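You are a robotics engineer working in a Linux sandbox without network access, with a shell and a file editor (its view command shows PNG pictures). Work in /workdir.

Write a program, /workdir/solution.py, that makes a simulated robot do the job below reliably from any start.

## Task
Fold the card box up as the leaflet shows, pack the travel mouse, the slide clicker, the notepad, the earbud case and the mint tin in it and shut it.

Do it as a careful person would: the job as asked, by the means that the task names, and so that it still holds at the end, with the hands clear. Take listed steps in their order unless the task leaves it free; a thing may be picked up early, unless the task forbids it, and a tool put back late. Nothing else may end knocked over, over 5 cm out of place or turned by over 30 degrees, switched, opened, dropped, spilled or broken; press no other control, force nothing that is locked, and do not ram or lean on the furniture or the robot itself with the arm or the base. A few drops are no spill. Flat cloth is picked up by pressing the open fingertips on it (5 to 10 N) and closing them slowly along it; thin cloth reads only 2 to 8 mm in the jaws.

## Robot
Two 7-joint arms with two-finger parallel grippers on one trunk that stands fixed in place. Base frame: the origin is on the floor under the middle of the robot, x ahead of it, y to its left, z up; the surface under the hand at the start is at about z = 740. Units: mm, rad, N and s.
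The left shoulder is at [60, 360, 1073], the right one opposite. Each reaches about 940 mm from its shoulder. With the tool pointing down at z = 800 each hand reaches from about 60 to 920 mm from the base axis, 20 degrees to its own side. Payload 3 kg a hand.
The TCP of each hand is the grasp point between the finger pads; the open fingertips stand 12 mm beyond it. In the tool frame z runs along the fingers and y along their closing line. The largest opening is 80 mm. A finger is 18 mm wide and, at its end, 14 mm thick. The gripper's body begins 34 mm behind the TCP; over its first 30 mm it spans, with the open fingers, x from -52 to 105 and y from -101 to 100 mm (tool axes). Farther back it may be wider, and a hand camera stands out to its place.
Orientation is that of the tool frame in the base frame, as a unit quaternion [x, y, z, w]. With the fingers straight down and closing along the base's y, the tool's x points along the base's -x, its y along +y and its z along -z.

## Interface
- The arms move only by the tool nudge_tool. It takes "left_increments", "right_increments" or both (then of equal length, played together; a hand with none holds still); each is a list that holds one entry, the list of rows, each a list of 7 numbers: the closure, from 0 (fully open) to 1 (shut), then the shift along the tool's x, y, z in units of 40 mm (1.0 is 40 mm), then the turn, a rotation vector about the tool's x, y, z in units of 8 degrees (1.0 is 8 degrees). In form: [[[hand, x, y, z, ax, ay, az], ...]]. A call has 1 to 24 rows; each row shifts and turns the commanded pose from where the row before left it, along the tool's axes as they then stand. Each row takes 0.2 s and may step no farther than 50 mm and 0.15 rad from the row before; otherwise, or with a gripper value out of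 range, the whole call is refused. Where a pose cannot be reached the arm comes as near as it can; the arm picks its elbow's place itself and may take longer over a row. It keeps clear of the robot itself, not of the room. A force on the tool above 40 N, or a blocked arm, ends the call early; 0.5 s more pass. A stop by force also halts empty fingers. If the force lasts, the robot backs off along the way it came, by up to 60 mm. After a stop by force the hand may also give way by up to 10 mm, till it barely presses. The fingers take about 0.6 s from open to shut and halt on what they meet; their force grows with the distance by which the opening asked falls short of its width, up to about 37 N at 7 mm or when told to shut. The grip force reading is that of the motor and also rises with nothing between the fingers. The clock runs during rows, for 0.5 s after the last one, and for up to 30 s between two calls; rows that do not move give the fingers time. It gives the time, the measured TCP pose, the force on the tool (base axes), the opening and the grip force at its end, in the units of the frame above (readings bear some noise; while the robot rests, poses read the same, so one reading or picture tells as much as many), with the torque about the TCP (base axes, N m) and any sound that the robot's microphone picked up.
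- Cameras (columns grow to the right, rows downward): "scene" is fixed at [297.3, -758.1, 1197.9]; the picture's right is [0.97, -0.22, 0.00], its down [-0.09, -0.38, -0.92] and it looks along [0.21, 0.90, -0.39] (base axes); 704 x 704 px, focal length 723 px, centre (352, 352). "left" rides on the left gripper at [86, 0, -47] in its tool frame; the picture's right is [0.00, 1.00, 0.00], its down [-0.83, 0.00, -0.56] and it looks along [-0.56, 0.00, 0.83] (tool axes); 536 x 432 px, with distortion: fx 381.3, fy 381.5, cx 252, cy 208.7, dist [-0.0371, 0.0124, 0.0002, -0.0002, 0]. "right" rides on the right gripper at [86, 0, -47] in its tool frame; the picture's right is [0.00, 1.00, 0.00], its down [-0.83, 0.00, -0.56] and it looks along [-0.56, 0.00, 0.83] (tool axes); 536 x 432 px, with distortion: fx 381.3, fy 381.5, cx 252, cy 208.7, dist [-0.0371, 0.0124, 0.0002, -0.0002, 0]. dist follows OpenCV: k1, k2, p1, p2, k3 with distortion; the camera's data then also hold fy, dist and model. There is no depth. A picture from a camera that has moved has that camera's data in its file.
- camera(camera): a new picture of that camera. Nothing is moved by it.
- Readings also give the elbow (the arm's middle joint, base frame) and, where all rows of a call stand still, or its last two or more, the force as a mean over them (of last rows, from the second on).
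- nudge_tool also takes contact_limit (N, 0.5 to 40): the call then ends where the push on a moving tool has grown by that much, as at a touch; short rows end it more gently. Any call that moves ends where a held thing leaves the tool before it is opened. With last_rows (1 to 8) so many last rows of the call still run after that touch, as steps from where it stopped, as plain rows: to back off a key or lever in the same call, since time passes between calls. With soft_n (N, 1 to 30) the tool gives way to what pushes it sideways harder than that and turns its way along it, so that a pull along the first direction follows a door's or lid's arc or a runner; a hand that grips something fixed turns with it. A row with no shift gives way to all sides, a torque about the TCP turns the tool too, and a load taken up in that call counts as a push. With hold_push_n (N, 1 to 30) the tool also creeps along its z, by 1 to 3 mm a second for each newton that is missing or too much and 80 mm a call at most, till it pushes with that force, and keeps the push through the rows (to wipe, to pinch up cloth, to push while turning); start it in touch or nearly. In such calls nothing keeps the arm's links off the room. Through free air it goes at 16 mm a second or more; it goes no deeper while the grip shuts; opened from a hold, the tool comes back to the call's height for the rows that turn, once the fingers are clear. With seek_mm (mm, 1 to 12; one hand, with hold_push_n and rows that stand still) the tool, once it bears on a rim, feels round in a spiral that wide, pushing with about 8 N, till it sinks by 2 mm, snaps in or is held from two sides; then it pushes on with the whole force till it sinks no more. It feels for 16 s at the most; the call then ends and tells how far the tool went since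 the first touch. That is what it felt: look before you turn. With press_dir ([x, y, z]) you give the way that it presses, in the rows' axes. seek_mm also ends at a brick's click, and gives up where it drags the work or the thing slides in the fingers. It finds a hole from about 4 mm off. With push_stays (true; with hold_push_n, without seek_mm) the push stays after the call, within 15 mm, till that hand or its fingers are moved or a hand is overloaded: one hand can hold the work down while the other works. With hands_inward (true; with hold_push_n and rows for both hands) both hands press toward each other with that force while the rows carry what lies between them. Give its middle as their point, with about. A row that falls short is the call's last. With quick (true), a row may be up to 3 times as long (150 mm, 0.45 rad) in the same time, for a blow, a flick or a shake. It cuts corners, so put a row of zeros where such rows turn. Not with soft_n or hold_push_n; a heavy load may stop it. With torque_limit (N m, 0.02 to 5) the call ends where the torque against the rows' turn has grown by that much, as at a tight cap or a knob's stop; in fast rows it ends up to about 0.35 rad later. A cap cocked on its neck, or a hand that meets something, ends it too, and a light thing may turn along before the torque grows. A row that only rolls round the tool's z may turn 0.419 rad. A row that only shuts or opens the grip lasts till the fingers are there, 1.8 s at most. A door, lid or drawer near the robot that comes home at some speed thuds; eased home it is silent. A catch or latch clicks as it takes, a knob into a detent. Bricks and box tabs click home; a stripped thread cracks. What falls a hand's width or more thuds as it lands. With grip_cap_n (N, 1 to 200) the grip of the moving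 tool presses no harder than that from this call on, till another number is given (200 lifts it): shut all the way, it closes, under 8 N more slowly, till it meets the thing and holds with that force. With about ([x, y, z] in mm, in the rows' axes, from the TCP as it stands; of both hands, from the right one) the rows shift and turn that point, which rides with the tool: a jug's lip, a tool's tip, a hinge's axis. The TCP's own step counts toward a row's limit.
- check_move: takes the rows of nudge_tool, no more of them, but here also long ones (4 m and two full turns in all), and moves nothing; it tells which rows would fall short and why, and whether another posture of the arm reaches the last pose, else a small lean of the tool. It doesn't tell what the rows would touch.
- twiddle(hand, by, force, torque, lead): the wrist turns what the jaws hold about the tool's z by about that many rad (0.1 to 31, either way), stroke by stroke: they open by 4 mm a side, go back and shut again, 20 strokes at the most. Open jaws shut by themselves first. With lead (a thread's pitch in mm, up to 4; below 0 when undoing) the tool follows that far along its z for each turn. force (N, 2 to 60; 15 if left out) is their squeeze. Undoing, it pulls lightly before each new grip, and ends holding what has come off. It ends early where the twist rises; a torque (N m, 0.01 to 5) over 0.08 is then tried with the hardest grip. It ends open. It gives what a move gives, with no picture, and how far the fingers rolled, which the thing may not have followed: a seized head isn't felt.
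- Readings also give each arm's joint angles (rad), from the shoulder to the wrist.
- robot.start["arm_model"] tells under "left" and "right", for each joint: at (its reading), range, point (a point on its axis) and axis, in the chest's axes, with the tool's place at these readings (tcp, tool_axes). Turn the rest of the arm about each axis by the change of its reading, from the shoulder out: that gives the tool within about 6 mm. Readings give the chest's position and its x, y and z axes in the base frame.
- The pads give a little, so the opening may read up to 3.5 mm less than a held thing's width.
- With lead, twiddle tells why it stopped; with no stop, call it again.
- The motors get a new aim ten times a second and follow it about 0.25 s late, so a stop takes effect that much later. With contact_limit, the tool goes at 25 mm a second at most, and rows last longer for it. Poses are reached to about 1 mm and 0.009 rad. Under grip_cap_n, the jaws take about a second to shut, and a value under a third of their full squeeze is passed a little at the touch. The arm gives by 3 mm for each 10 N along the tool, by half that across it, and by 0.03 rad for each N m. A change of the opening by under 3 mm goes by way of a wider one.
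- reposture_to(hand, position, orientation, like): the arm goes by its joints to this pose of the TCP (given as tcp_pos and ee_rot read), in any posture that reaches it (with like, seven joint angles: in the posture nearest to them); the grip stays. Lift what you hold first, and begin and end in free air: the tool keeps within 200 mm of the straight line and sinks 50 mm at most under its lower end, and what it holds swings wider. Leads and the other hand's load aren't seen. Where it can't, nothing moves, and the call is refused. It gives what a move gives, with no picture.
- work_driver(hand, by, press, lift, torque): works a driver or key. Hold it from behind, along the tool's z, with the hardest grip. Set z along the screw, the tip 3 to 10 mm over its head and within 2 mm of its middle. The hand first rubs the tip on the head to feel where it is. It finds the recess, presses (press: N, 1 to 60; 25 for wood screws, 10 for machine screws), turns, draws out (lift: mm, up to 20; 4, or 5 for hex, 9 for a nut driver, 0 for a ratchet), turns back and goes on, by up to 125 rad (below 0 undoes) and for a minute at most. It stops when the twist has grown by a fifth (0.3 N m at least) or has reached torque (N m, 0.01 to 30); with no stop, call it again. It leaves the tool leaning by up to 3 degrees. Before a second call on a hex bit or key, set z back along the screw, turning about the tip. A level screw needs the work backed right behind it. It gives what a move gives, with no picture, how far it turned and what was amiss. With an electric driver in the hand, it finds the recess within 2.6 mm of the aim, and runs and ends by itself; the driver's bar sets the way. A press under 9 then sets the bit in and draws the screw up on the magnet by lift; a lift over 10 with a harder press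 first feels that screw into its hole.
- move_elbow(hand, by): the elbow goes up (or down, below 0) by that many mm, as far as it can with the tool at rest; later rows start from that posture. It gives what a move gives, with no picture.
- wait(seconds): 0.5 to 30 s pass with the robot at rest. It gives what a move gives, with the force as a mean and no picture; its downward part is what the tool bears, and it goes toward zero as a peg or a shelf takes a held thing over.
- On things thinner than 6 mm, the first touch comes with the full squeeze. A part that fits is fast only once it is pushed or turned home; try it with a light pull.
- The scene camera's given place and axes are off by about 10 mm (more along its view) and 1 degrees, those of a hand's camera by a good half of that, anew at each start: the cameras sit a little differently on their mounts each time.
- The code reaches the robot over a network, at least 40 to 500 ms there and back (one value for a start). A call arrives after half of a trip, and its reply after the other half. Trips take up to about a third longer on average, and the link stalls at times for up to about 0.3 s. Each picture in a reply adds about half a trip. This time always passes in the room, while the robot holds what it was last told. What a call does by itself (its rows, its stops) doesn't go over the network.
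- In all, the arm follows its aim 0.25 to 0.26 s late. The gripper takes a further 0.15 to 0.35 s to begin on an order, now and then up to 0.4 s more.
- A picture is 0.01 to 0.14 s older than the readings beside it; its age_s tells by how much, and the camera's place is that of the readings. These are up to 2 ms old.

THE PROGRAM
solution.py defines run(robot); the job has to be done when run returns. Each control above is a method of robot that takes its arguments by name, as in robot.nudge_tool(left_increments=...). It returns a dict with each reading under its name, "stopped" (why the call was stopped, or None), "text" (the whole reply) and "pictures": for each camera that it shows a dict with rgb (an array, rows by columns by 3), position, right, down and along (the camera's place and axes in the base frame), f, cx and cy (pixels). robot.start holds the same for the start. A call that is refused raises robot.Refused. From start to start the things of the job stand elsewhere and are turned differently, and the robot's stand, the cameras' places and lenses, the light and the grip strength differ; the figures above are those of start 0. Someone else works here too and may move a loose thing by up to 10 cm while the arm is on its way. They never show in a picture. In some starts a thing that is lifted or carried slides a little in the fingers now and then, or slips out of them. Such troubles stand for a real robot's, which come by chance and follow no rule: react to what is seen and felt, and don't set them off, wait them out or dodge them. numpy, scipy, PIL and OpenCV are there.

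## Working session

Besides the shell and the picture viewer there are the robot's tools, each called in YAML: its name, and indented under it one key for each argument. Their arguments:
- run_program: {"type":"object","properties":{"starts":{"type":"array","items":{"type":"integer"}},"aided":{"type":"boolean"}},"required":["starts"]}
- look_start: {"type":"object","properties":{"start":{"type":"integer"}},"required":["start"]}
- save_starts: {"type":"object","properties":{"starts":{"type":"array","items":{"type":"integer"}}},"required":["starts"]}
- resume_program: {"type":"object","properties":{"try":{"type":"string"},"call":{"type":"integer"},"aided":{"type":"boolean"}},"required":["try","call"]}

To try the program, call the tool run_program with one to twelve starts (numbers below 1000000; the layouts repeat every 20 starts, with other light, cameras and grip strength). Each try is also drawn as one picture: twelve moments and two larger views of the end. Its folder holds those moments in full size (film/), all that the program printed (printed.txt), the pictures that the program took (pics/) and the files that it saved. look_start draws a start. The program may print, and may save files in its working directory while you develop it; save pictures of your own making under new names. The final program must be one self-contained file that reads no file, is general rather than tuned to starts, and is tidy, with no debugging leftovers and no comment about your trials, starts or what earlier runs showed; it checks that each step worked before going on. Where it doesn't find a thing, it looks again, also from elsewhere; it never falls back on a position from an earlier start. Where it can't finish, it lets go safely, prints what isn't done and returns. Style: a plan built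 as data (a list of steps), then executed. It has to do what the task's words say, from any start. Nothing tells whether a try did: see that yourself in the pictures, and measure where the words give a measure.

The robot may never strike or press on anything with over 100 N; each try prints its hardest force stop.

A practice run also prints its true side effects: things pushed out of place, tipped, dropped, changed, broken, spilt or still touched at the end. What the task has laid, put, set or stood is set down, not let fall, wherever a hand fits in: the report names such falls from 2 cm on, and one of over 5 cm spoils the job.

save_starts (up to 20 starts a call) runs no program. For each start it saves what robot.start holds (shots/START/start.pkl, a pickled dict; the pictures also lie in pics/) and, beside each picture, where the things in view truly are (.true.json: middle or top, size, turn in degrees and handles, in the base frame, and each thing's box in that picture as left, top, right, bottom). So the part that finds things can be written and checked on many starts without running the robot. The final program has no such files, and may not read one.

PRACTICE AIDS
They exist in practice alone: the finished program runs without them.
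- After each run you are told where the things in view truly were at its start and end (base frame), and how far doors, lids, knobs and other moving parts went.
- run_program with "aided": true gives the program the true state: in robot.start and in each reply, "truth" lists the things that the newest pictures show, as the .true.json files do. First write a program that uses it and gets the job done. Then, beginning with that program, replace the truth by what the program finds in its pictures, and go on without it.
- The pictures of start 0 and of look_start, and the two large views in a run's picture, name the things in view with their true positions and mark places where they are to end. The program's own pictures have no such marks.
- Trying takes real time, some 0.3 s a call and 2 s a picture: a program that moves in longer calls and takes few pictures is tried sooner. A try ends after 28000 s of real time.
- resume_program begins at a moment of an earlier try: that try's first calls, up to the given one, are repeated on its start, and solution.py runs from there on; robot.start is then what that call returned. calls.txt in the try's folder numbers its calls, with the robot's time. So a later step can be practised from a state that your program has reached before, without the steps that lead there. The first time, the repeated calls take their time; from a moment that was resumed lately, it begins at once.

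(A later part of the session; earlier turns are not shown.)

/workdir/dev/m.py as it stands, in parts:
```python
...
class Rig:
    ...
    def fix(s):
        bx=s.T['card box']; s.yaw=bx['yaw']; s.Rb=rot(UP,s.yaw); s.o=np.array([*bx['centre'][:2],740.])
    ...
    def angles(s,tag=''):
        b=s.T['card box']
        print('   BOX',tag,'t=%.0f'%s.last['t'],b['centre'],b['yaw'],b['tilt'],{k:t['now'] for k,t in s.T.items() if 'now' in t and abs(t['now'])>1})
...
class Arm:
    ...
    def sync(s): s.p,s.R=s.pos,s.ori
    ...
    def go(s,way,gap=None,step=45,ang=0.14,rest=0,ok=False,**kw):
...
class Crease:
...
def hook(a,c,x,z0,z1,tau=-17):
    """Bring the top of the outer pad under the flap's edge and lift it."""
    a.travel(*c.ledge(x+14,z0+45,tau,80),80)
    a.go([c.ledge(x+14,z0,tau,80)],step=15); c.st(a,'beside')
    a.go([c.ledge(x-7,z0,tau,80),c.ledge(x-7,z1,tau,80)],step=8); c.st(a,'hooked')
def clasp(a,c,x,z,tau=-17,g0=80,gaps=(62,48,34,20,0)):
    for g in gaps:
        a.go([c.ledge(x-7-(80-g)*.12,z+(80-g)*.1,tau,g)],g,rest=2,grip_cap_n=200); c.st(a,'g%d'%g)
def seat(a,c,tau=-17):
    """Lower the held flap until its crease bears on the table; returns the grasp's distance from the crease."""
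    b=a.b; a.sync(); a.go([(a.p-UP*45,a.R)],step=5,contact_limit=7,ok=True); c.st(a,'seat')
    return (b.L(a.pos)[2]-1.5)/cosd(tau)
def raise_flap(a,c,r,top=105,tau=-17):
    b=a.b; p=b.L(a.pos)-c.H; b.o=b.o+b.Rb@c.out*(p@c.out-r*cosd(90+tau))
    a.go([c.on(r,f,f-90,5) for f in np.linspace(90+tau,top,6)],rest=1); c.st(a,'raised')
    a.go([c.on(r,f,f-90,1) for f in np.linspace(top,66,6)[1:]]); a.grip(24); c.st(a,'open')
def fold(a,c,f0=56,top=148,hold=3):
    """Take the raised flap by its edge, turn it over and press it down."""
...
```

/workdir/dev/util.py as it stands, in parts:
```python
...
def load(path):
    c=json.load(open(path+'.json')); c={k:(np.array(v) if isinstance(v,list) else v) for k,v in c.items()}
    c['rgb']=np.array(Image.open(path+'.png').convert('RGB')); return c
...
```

```bash
cd /workdir && cat dev/m.py && echo ------------- && cat dev/e.py && ls runs | tail -5
```

```text
import numpy as np
from scipy.spatial.transform import Rotation as Rot
from PIL import Image
np.set_printoptions(precision=1,suppress=True,linewidth=200)
HANDS=('left','right'); UP=np.array([0,0,1.])
def R_of(q): return Rot.from_quat(q).as_matrix()
def unit(v):
    v=np.array(v,float); return v/np.linalg.norm(v)
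def frame(z,x):
    z=unit(z); x=np.array(x,float); x=unit(x-z*(x@z))
    return np.column_stack([x,np.cross(z,x),z])
def rot(axis,deg): return Rot.from_rotvec(unit(axis)*np.radians(deg)).as_matrix()
def sind(a): return np.sin(np.radians(a))
def cosd(a): return np.cos(np.radians(a))
def v3(v): return np.array([v[0],v[1],0.])
class Stop(Exception): pass
class Rig:
    def __init__(s,robot):
        s.r=robot; s.last=robot.start; s.T={}; s.note(robot.start)
        s.arm={h:Arm(s,h) for h in HANDS}
    def note(s,r):
        for t in r.get('truth') or []: s.T[t['name'].replace('card box ','')]=t
    def call(s,name,**k):
        s.last=getattr(s.r,name)(**k); s.note(s.last); return s.last
    def shot(s,c):
        r=s.r.camera(camera=c); s.note(r); return r['pictures'][c]
    def fix(s):
        bx=s.T['card box']; s.yaw=bx['yaw']; s.Rb=rot(UP,s.yaw); s.o=np.array([*bx['centre'][:2],740.])
    def W(s,p): return s.o+s.Rb@np.array(p,float)
    def L(s,p): return s.Rb.T@(np.array(p)-s.o)
    def ang(s,n): return s.T[n]['now'] if n in s.T else None
    def angles(s,tag=''):
        b=s.T['card box']
        print('   BOX',tag,'t=%.0f'%s.last['t'],b['centre'],b['yaw'],b['tilt'],{k:t['now'] for k,t in s.T.items() if 'now' in t and abs(t['now'])>1})
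    def extra(s):
        return ' | '.join(l for l in s.last['text'].split('\n') if not l.startswith(('t:','left_','right_','chest','stopped in','stops so')) and 'joints allow' not in l)[:160]
class Arm:
    def __init__(s,rig,h):
        s.b=rig; s.h=h; s.gap_aim=80 if s.gap>78 else (0 if rig.last[h+'_grip_force']>5 else s.gap); s.sync()
    pos=property(lambda s:np.array(s.b.last[s.h+'_tcp_pos']))
    ori=property(lambda s:R_of(s.b.last[s.h+'_ee_rot']))
    gap=property(lambda s:s.b.last[s.h+'_finger_gap'])
    F=property(lambda s:np.array(s.b.last.get(s.h+'_mean force',s.b.last[s.h+'_ft_force'])))
    M=property(lambda s:np.array(s.b.last[s.h+'_wrist_torque']))
    q=property(lambda s:np.array(s.b.last[s.h+'_joint angles']))
    def sync(s): s.p,s.R=s.pos,s.ori
    def rows(s,way,step,ang):
        p0,R0=s.p,s.R; rows=[]
        for w in way:
            p,R=np.array(w[0],float),w[1]
            if len(w)>2: s.gap_aim=w[2]
            rv=Rot.from_matrix(R0.T@R).as_rotvec()
            n=int(max(1,np.ceil(np.linalg.norm(p-p0)/step),np.ceil(np.linalg.norm(rv)/ang))); Rc=R0
            for i in range(n):
                rows.append([float(v) for v in [1-s.gap_aim/80,*(Rc.T@((p-p0)/n)/40),*(rv/n/np.radians(8))]])
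                Rc=Rc@Rot.from_rotvec(rv/n).as_matrix()
            p0,R0=p,R
        return rows
    def go(s,way,gap=None,step=45,ang=0.14,rest=0,ok=False,**kw):
        if gap is not None: s.gap_aim=gap
        rows=s.rows(way,step,ang)+[[1-s.gap_aim/80,0,0,0,0,0,0]]*rest
        for i in range(0,len(rows),24):
            r=s.b.call('nudge_tool',**{s.h+'_increments':[rows[i:i+24]]},**kw)
            if r['stopped']: break
        s.p,s.R=np.array(way[-1][0],float),way[-1][1]
        if r['stopped'] or s.b.extra(): print('  !',s.h,(r['stopped'] or '')[:70],s.b.extra(),'err',s.pos-s.p)
        if r['stopped'] or 'out of reach' in r['text']:
            s.sync()
            if not ok: raise Stop
        return r['stopped']
    def grip(s,gap,rest=0,**kw): return s.go([(s.p,s.R)],gap,rest=rest,**kw)
    def shift(s,d,**kw): return s.go([(s.p+np.array(d,float),s.R)],**kw)
    def travel(s,p,R,gap=None,z=860):
        """Up, across while turning the short way that the wrist allows, down."""
        s.sync(); p=np.array(p,float); top=max(z,p[2]); a=np.array([*s.p[:2],max(s.p[2],top)]); c=np.array([*p[:2],top])
        sh=np.array([60,360 if s.h=='left' else -360]); sg=1 if s.h=='left' else -1
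        def head(p,R):
            az=np.degrees(np.arctan2(p[1]-sh[1],p[0]-sh[0])); hd=np.degrees(np.arctan2(-R[1,0],-R[0,0]))
            q7=(sg*(hd-az)+45+180)%360-180-45
            return az+sg*q7
        h0,h1=head(s.p,s.R),head(p,R); down=lambda h:rot(UP,h)@frame([0,0,-1],[-1,0,0])
        t0=Rot.from_matrix(down(h0).T@s.R).as_rotvec(); t1=Rot.from_matrix(down(h1).T@R).as_rotvec()
        n=int(max(1,np.ceil(abs(h1-h0)/30)))
        way=[(a,s.R,s.gap_aim)] if a[2]-s.p[2]>3 else []
        g=s.gap_aim if gap is None else gap
        way+=[(a+(c-a)*u,down(h0+(h1-h0)*u)@Rot.from_rotvec(t0+(t1-t0)*u).as_matrix(),g) for u in np.linspace(0,1,n+1)[1:]]
        if top-p[2]>1: way.append((p,R,g))
        s.go(way); s.sync()
    def park(s):
        s.travel([420,480,1000] if s.h=='left' else [400,-250,1020],frame([0,0,-1],[-1,0,0]),80)
class Crease:
    def __init__(s,b,name,H,out,cam,length):
        s.b=b; s.name=name; s.H=v3(H); s.out=v3(out); s.cam=v3(cam); s.len=length; s.ax=np.cross(s.out,UP)
    def at(s,x,z,tau): return (s.b.W(s.H+s.out*x+UP*z), s.b.Rb@rot(s.ax,tau)@frame([0,0,-1],s.cam))
    def on(s,r,phi,tau,pen=0): return s.at(r*cosd(phi),1.5+r*sind(phi)-pen,tau)
    def ledge(s,x,z,tau,g): return s.at(x-cosd(tau)*g/2+6*sind(tau),z-sind(tau)*g/2-6*cosd(tau),tau)
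    def st(s,a,tag):
        b=s.b; o=b.Rb@s.out; t=b.T.get(s.name); p=b.L(a.pos)-s.H
        pv=(b.L(t['pivot'])-s.H) if t else np.zeros(3); y=a.ori[:,1]*np.sign(a.ori[:,1]@o)
        tip=b.L(a.pos+12.2*a.ori[:,2]+y*a.gap/2)-s.H
        print('  %s %-6s phi %s gap %.1f grip %.0f F %.1f %.1f M %.2f tau %.1f tcp %.1f %.1f otip %.1f %.2f piv %.1f %.0f'%(s.name,tag,b.ang(s.name),a.gap,b.last[a.h+'_grip_force'],a.F@o,a.F[2],a.M@(b.Rb@s.ax),np.degrees(np.arcsin(y[2])),p@s.out,p[2],tip@s.out,tip[2],pv@s.out,pv[2]))
def pin(a,at,cam,pen=11,lean=0):
    b=a.b; R=b.Rb@rot(np.cross(v3(cam),UP),lean)@frame([0,0,-1],v3(cam)); p=b.W([*at,3])-R[:,2]*12
    a.travel(p+UP*30,R,80); a.go([(p+UP*4,R)]); a.go([(p-UP*pen,R)],step=2.5,rest=2); print('  pin',a.F)
def ear(a,sx,sy,top=150,hold=2):
    """One finger sweeps the ear round; the jaws then squeeze it toward its wall."""
    b=a.b; name=('left ' if sx<0 else 'right ')+('front' if sy<0 else 'back')+' ear'; side=('left' if sx<0 else 'right')+' side'
    R=b.Rb@frame([0,0,-1],[0,sy,0]); z=12.2+20; gap=64; r=38
    def at(psi,extra=0):
        e=np.array([-sx*sind(psi),sy*cosd(psi)]); n=np.array([sx*cosd(psi),sy*sind(psi)])
        f=np.array([sx*96.5,sy*79.8])+e*r+n*(1.5+extra+7*abs(n[0])+9*abs(n[1]))
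        return (b.W([f[0]+sx*(gap/2+7),f[1],z]),R)
    def st(tag): print('  ',name,tag,b.ang(name),'side',b.ang(side),'F',b.Rb.T@a.F,'gap',a.gap,'box',b.L(b.T['card box']['centre']),b.T['card box']['yaw'])
    p,_=at(0,22); a.travel(p+UP*50,R,gap); a.go([(p,R)])
    a.go([at(f) for f in np.arange(0,61,15)],step=12,rest=1); st('60')
    a.go([at(f) for f in np.arange(75,136,15)],step=12,rest=1); st('135')
    L=58 if sy<0 else 54.5; g=3+L*sind(top)
    p=b.W([sx*(98-g/2),sy*(79.8+L*cosd(top)+3),z])
    a.go([(p,R)],g,step=6,rest=3); st('top')
    if hold: b.call('wait',seconds=hold)
    a.go([(b.W([sx*(100-38),sy*(79.8+L*cosd(top)+3),z]),R)],76,step=6,rest=1,ok=True); st('open')
    a.shift(UP*50); st('SET')
def slide(a,x,y,cam=(0,-1)):
    b=a.b; pin(a,(0,0),cam,pen=4); b.fix()
    d=np.array([x,y,740])-b.o; a.go([(a.p+d*u,a.R) for u in (.04,.12,.88,.96,1)],step=8,rest=1); a.shift(UP*30); b.fix()
def hook(a,c,x,z0,z1,tau=-17):
    """Bring the top of the outer pad under the flap's edge and lift it."""
    a.travel(*c.ledge(x+14,z0+45,tau,80),80)
    a.go([c.ledge(x+14,z0,tau,80)],step=15); c.st(a,'beside')
    a.go([c.ledge(x-7,z0,tau,80),c.ledge(x-7,z1,tau,80)],step=8); c.st(a,'hooked')
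def clasp(a,c,x,z,tau=-17,g0=80,gaps=(62,48,34,20,0)):
    for g in gaps:
        a.go([c.ledge(x-7-(80-g)*.12,z+(80-g)*.1,tau,g)],g,rest=2,grip_cap_n=200); c.st(a,'g%d'%g)
def seat(a,c,tau=-17):
    """Lower the held flap until its crease bears on the table; returns the grasp's distance from the crease."""
    b=a.b; a.sync(); a.go([(a.p-UP*45,a.R)],step=5,contact_limit=7,ok=True); c.st(a,'seat')
    return (b.L(a.pos)[2]-1.5)/cosd(tau)
def raise_flap(a,c,r,top=105,tau=-17):
    b=a.b; p=b.L(a.pos)-c.H; b.o=b.o+b.Rb@c.out*(p@c.out-r*cosd(90+tau))
    a.go([c.on(r,f,f-90,5) for f in np.linspace(90+tau,top,6)],rest=1); c.st(a,'raised')
    a.go([c.on(r,f,f-90,1) for f in np.linspace(top,66,6)[1:]]); a.grip(24); c.st(a,'open')
def fold(a,c,f0=56,top=148,hold=3):
    """Take the raised flap by its edge, turn it over and press it down."""
    b=a.b; r=c.len-0.5; t0=-24
    a.go([c.on(r-1,f0,t0)],24,step=6)
    a.go([c.on(r,66,t0)],0,rest=3); c.st(a,'shut')
    tmax=35 if c.len>45 else 31
    a.go([c.on(r,f,f-90,np.interp(f,[66,100],[2,8])) for f in np.linspace(66,90+tmax,11)[1:]],rest=1); c.st(a,'over')
    a.grip(0,1,grip_cap_n=12)
    tau=lambda f:tmax-(f-90-tmax)*0.45
    a.go([c.on(r,f,tau(f),10) for f in np.linspace(90+tmax,top-5,7)[1:]],rest=1); c.st(a,'top')
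    if hold: b.call('wait',seconds=hold)
    a.go([c.on(r,f,min(tau(f),f-90),np.interp(f,[100,top],[0,8])) for f in np.linspace(top-5,92,9)[1:]],13,rest=1,ok=True); c.st(a,'back')
    a.grip(30,grip_cap_n=200); c.st(a,'SET')
def hold_wall(a,c,r):
    p,R=c.on(r,90,0)
    if np.linalg.norm(a.pos-p)>60: a.travel(p+UP*45,R,30)
    else: a.go([(a.p+UP*15,a.R),(p+UP*15,R)],30)
    a.sync(); a.go([(p,R)],30,step=15); a.grip(0,grip_cap_n=200)
    a.held=(a.b.L(a.p),a.b.Rb.T@a.R)
def carry(a,x=None,y=None,yaw=None,axis=(1,0,0),pivot=(0,0,0),tilts=(0,)):
    """Move the box that this hand holds: along the table, or tipped about a line."""
    b=a.b; p,R=a.held; o,y0=b.o.copy(),b.yaw; way=[]; pivot=np.array(pivot,float)
    if x is not None:
        for u in np.linspace(0,1,7)[1:]:
            b.o=o+(np.array([x,y,740])-o)*u; b.yaw=y0+(yaw-y0)*u; b.Rb=rot(UP,b.yaw); way.append((b.W(p),b.Rb@R))
    for t in tilts:
        Q=rot(axis,t); way.append((b.W(pivot+Q@(p-pivot)),b.Rb@Q@R))
    a.go(way,step=15,ang=0.07,rest=1)
-------------
def run(robot):
    b=Rig(robot); L,R=b.arm['left'],b.arm['right']
    try:
        L.park(); b.shot('scene'); b.fix()
        slide(R,512,180); b.angles()
        c=Crease(b,'left side',(-96.5,-10),(-1,0),(0,-1),48.5)
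        R.travel(*c.at(0,130,0),80); b.shot('right'); b.shot('scene'); b.fix()
        hook(R,c,48.5,-2.5,36); clasp(R,c,47,36); b.angles()
        r=seat(R,c); raise_flap(R,c,r); fold(R,c); b.angles()
    except Stop: b.angles('STOP')
020_start10
021_start10
022_start10
023_start10
024_start10
```

View /workdir/start0/pics/000_scene.png

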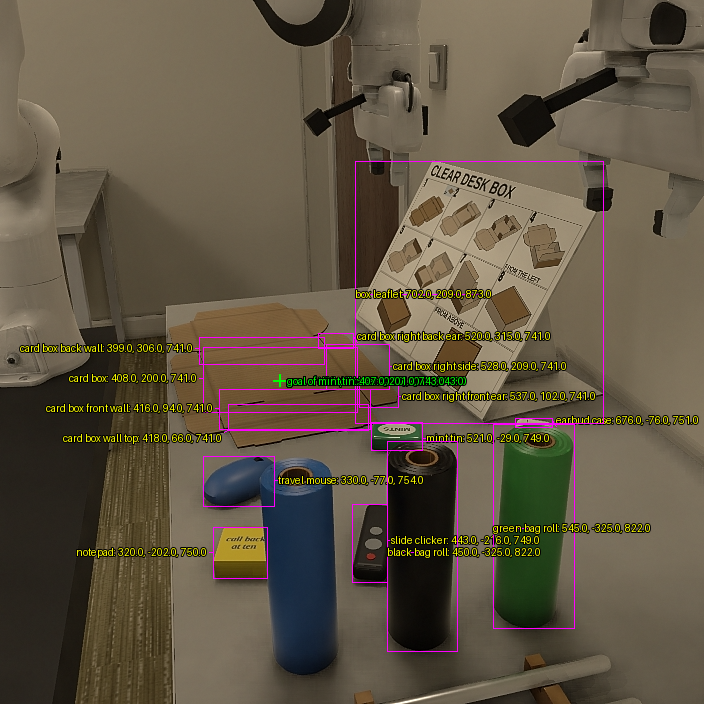

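View /workdir/pics/leaf.png

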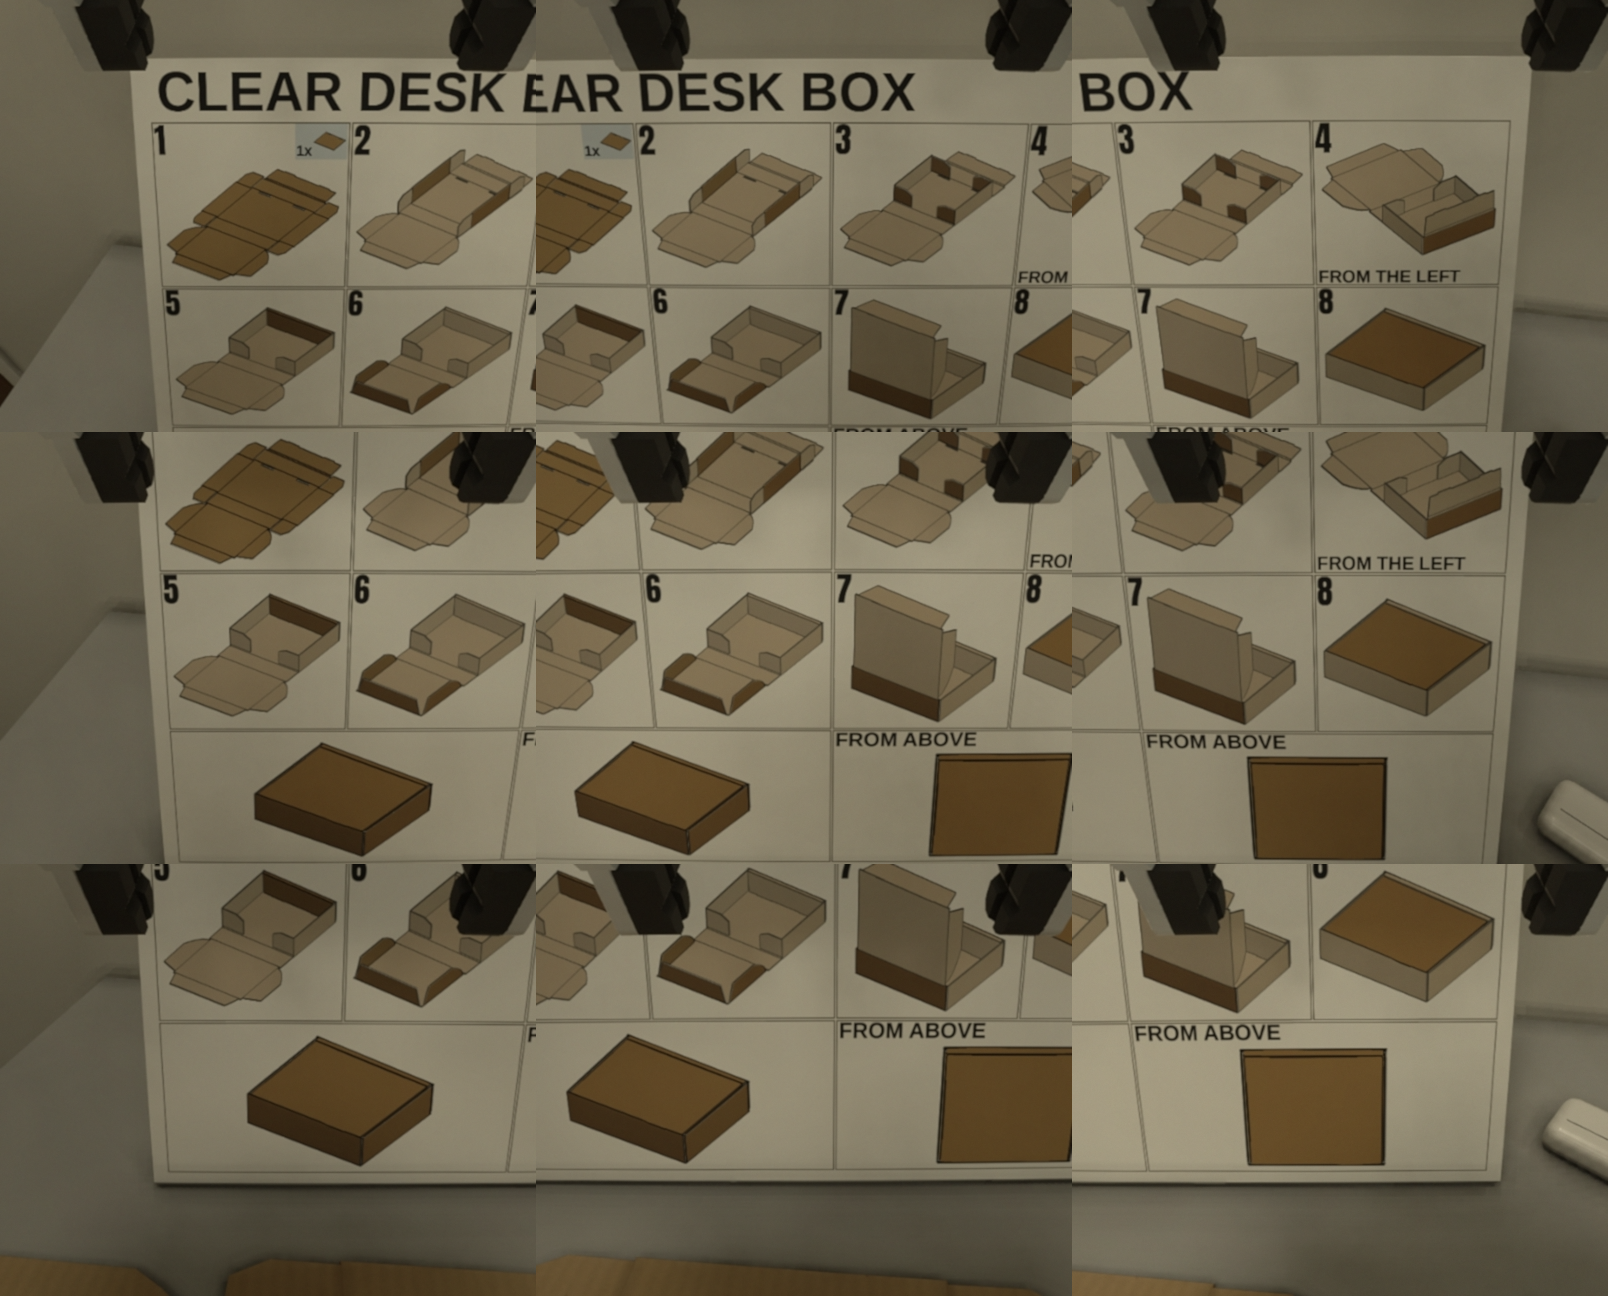

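View /workdir/pics/rect.png

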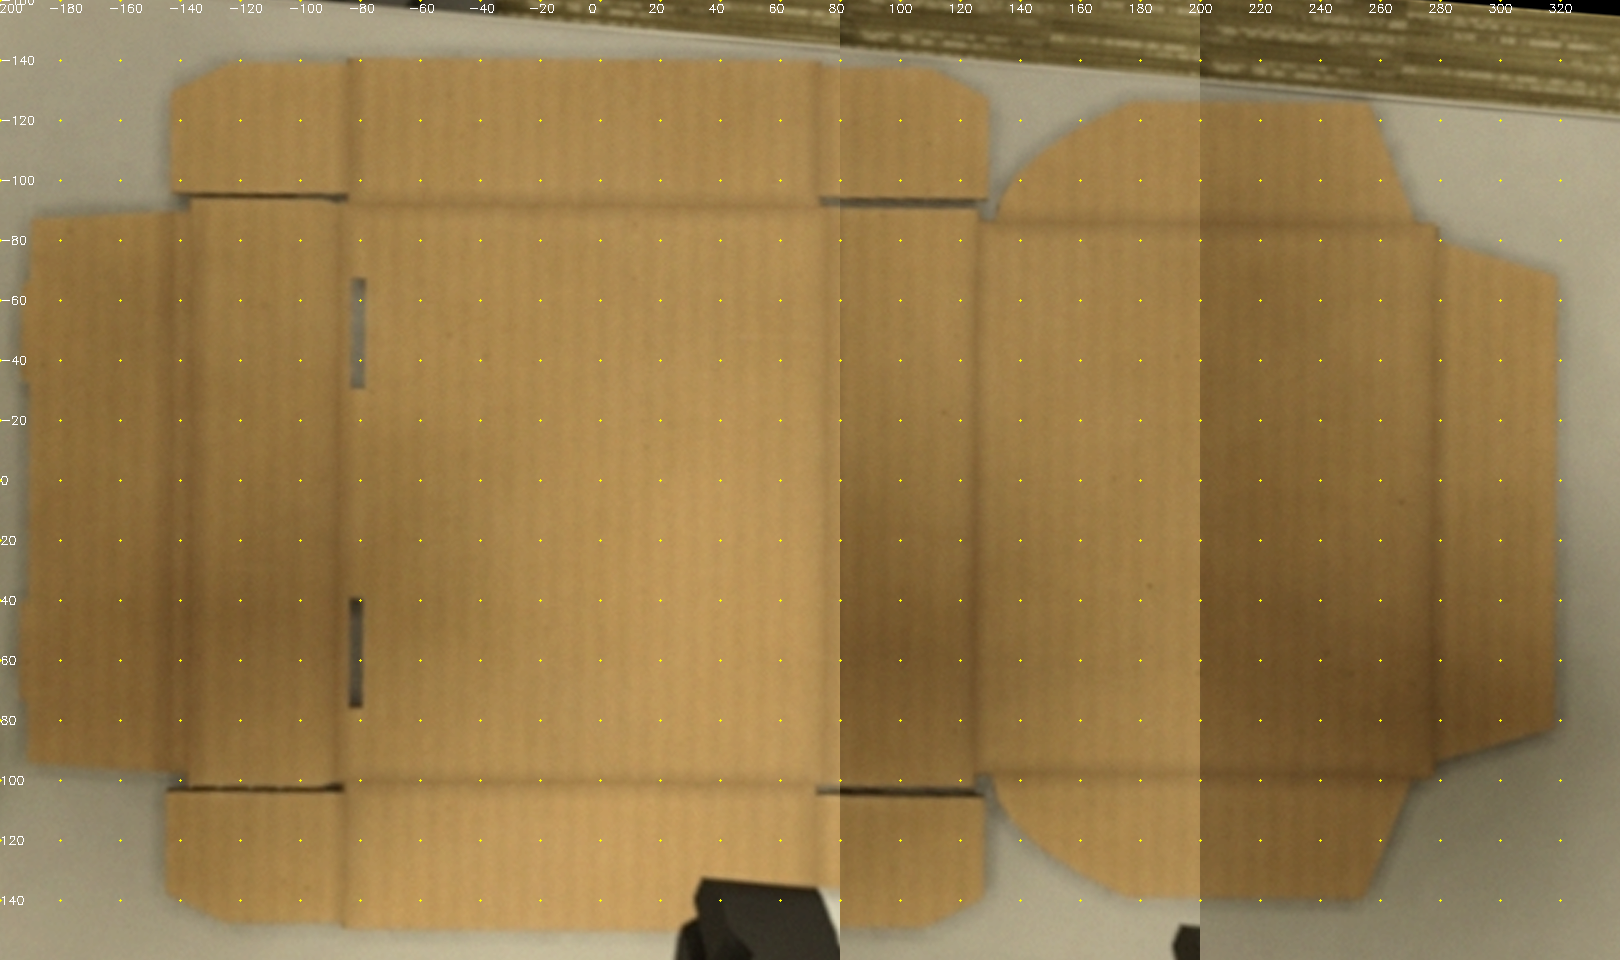

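```bash
cd /workdir && cat runs/024_start10/printed.txt | cut -c1-260; cat runs/024_start10/calls.txt | cut -c1-200; ls runs/024_start10/film; python -c "
import json
for t in json.load(open('shots/10/pics/000_scene.true.json')) if isinstance(json.load(open('shots/10/pics/000_scene.true.json')),list) else json.load(open('shots/10/pics/000_scene.true.json')).items(): print(t)
"
```

```text
  pin [-0.2 -3.1  9.1]
   BOX  t=13 [526.0, 177.0, 741.0] 7.0 0 {}
  left side beside phi 0.1 gap 79.9 grip 0 F -0.2 -0.5 M 0.03 tau -17.0 tcp 21.8 3.4 otip 56.4 -19.92 piv -0.7 1
  left side hooked phi 0.1 gap 79.9 grip 0 F -0.5 -0.3 M -0.01 tau -17.0 tcp 1.0 43.3 otip 35.7 19.98 piv -1.9 33
  left side g62    phi 0.2 gap 61.9 grip 0 F 0.1 -0.1 M 0.02 tau -17.0 tcp 5.8 42.3 otip 31.9 21.60 piv -3.8 34
  left side g48    phi 0.2 gap 47.9 grip 0 F 0.1 -0.5 M 0.00 tau -17.0 tcp 11.3 41.7 otip 30.7 23.05 piv -4.8 36
  left side g34    phi 7.0 gap 34.8 grip 2 F 0.2 0.1 M -0.11 tau -17.1 tcp 15.2 40.7 otip 28.2 23.92 piv -2.9 33
  ! right stopped in row 3 (right hand): the held thing left the tool; the comma  err [ 0.7 -0.8  0.7]
   BOX STOP t=27 [522.0, 177.0, 756.0] 7.0 7 {'right side': 2.3, 'left side': 23.5}
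1 2.3 s nudge_tool
2 2.5 s camera
3 7.0 s nudge_tool
4 7.9 s nudge_tool
5 9.8 s nudge_tool
6 12.3 s nudge_tool
7 13.4 s nudge_tool
8 15.1 s nudge_tool
9 15.3 s camera
10 15.6 s camera
11 17.4 s nudge_tool
12 18.8 s nudge_tool
13 21.1 s nudge_tool
14 22.5 s nudge_tool
15 23.8 s nudge_tool
16 25.1 s nudge_tool
17 26.9 s nudge_tool
00_0s.png
01_3s.png
02_3s.png
03_8s.png
04_13s.png
05_13s.png
06_16s.png
07_16s.png
08_21s.png
09_27s.png
10_27s.png
11_27s.png
('time_s', 0.0)
('things', [{'name': 'card box', 'centre': [549.0, 168.0, 741.0], 'size': [193.0, 163.0, 3.0], 'yaw': 8.0, 'tilt': 0, 'foot_top_z': [740.0, 743.0], 'box': [220, 398, 412, 471]}, {'name': 'travel mouse', 'centre': [509.0, -123.0, 754.0], 'size': [54.0, 89.0, 28.0], 'yaw': 71.0, 'tilt': 0, 'foot_top_z': [740.0, 768.0], 'box': [426, 355, 478, 385]}, {'name': 'card box inside', 'top': [548.0, 170.0, 743.0], 'size': [166.0, 126.0], 'yaw': 8.0}, {'name': 'slide clicker', 'centre': [582.0, -250.0, 749.0], 'size': [32.0, 100.0, 18.0], 'yaw': 136.0, 'tilt': 0, 'foot_top_z': [740.0, 758.0], 'box': [418, 333, 480, 350]}, {'name': 'notepad', 'centre': [680.0, -200.0, 750.0], 'size': [50.0, 50.0, 20.0], 'yaw': -14.0, 'tilt': 0, 'foot_top_z': [740.0, 760.0], 'box': [361, 325, 403, 349]}, {'name': 'earbud case', 'centre': [647.0, -71.0, 751.0], 'size': [56.0, 44.0, 22.0], 'yaw': 41.0, 'tilt': 0, 'foot_top_z': [740.0, 762.0], 'box': [337, 351, 376, 371]}, {'name': 'mint tin', 'centre': [770.0, -204.0, 749.0], 'size': [60.0, 42.0, 19.0], 'yaw': 34.0, 'tilt': 0, 'foot_top_z': [740.0, 759.0], 'box': [321, 319, 357, 336]}, {'name': 'blue bag roll', 'centre': [505.0, -375.0, 822.0], 'size': [52.0, 52.0, 164.0], 'yaw': -90.0, 'tilt': 0, 'foot_top_z': [740.0, 904.0], 'box': [508, 239, 546, 341]}, {'name': 'black bag roll', 'centre':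 [600.0, -375.0, 822.0], 'size': [52.0, 52.0, 164.0], 'yaw': -90.0, 'tilt': 0, 'foot_top_z': [740.0, 904.0], 'box': [458, 232, 494, 331]}, {'name': 'green bag roll', 'centre': [695.0, -375.0, 822.0], 'size': [52.0, 52.0, 164.0], 'yaw': -90.0, 'tilt': 0, 'foot_top_z': [740.0, 904.0], 'box': [412, 225, 444, 321]}, {'name': 'rod', 'centre': [600.0, -463.0, 760.0], 'size': [12.0, 12.0, 236.0], 'yaw': -90.0, 'tilt': 90, 'foot_top_z': [753.0, 767.0], 'box': [441, 292, 557, 319]}, {'name': 'card box right side', 'centre': [668.0, 185.0, 741.0], 'moves': 'turns', 'axis': [0.14, -0.99, 0.0], 'pivot': [644.0, 182.0, 741.0], 'now': 0.0, 'shut_open': [90.0, 0.0], 'box': [189, 393, 282, 440]}, {'name': 'card box back wall', 'centre': [533.0, 273.0, 741.0], 'moves': 'turns', 'axis': [0.99, 0.14, 0.0], 'pivot': [537.0, 249.0, 741.0], 'now': -0.0, 'shut_open': [90.0, 0.0], 'box': [198, 440, 360, 488]}, {'name': 'card box front wall', 'centre': [564.0, 63.0, 741.0], 'moves': 'turns', 'axis': [-0.99, -0.14, 0.0], 'pivot': [560.0, 87.0, 741.0], 'now': -0.0, 'shut_open': [90.0, 0.0], 'box': [284, 387, 426, 423]}, {'name': 'card box right back ear', 'centre': [653.0, 290.0, 741.0], 'handles': [[646.0, 310.0, 741.0]], 'moves': 'turns', 'axis': [0.99, 0.14, 0.0], 'pivot': [658.0, 263.0, 741.0], 'now': 0.0, 'shut_open': [90.0, 0.0], 'box': [171, 432, 219, 456]}, {'name': 'card box right front ear', 'centre': [684.0, 79.0, 741.0], 'handles': [[683.0, 56.0, 741.0]], 'moves': 'turns', 'axis': [-0.99, -0.14, 0.0], 'pivot': [680.0, 108.0, 741.0], 'now': -0.0, 'shut_open': [90.0, 0.0], 'box': [254, 381, 300, 398]}])
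```

View /workdir/runs/024_start10/film.png

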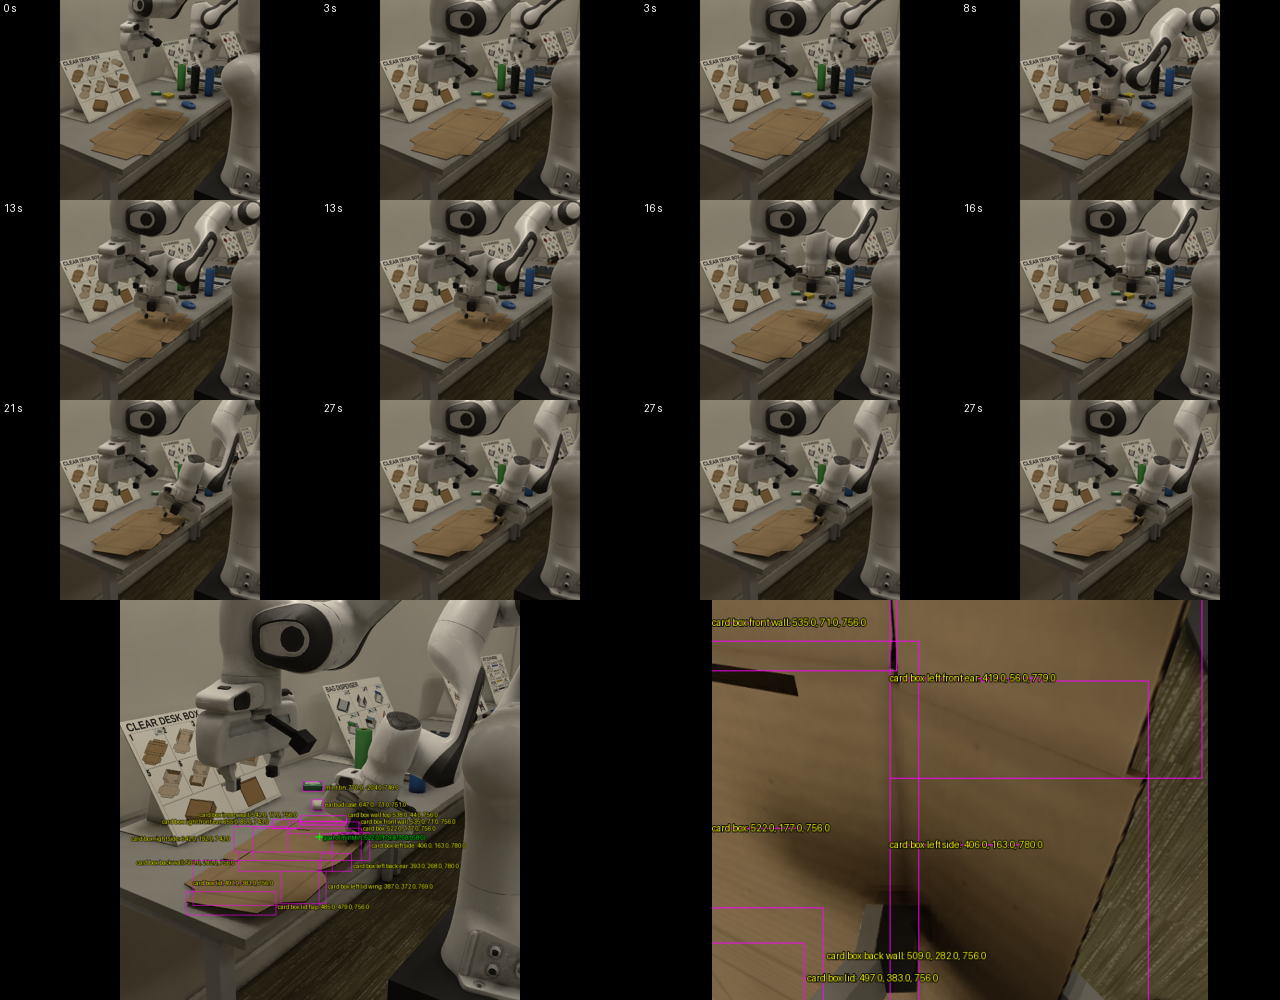

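```bash
cd /workdir && python - <<'E'
s=open('dev/m.py').read()
s=s.replace("""        if r['stopped'] or 'out of reach' in r['text']:
            s.sync()""","""        if r['stopped'] and 'left the tool' in r['stopped'] and again:
            s.sync(); k=int(np.argmin([np.linalg.norm(np.array(w[0])-s.p) for w in way]))
            return s.go(way[min(k+1,len(way)-1):],gap,step,ang,rest,ok,again-1,**kw)
        if r['stopped'] or 'out of reach' in r['text']:
            s.sync()""").replace("rest=0,ok=False,**kw):\n        if gap","rest=0,ok=False,again=3,**kw):\n        if gap")
open('dev/m.py','w').write(s)
E
cat > dev/e.py <<'E'
def run(robot):
    b=Rig(robot); L,R=b.arm['left'],b.arm['right']
    try:
        b.fix()
        c=Crease(b,'left side',(-96.5,-10),(-1,0),(0,-1),48.5)
        hook(R,c,48.5,-2.5,36); clasp(R,c,47,36); b.angles()
        r=seat(R,c); raise_flap(R,c,r); fold(R,c); b.angles()
    except Stop: b.angles('STOP')
E
cat dev/m.py dev/e.py > solution.py
```

```text
(no output)
```

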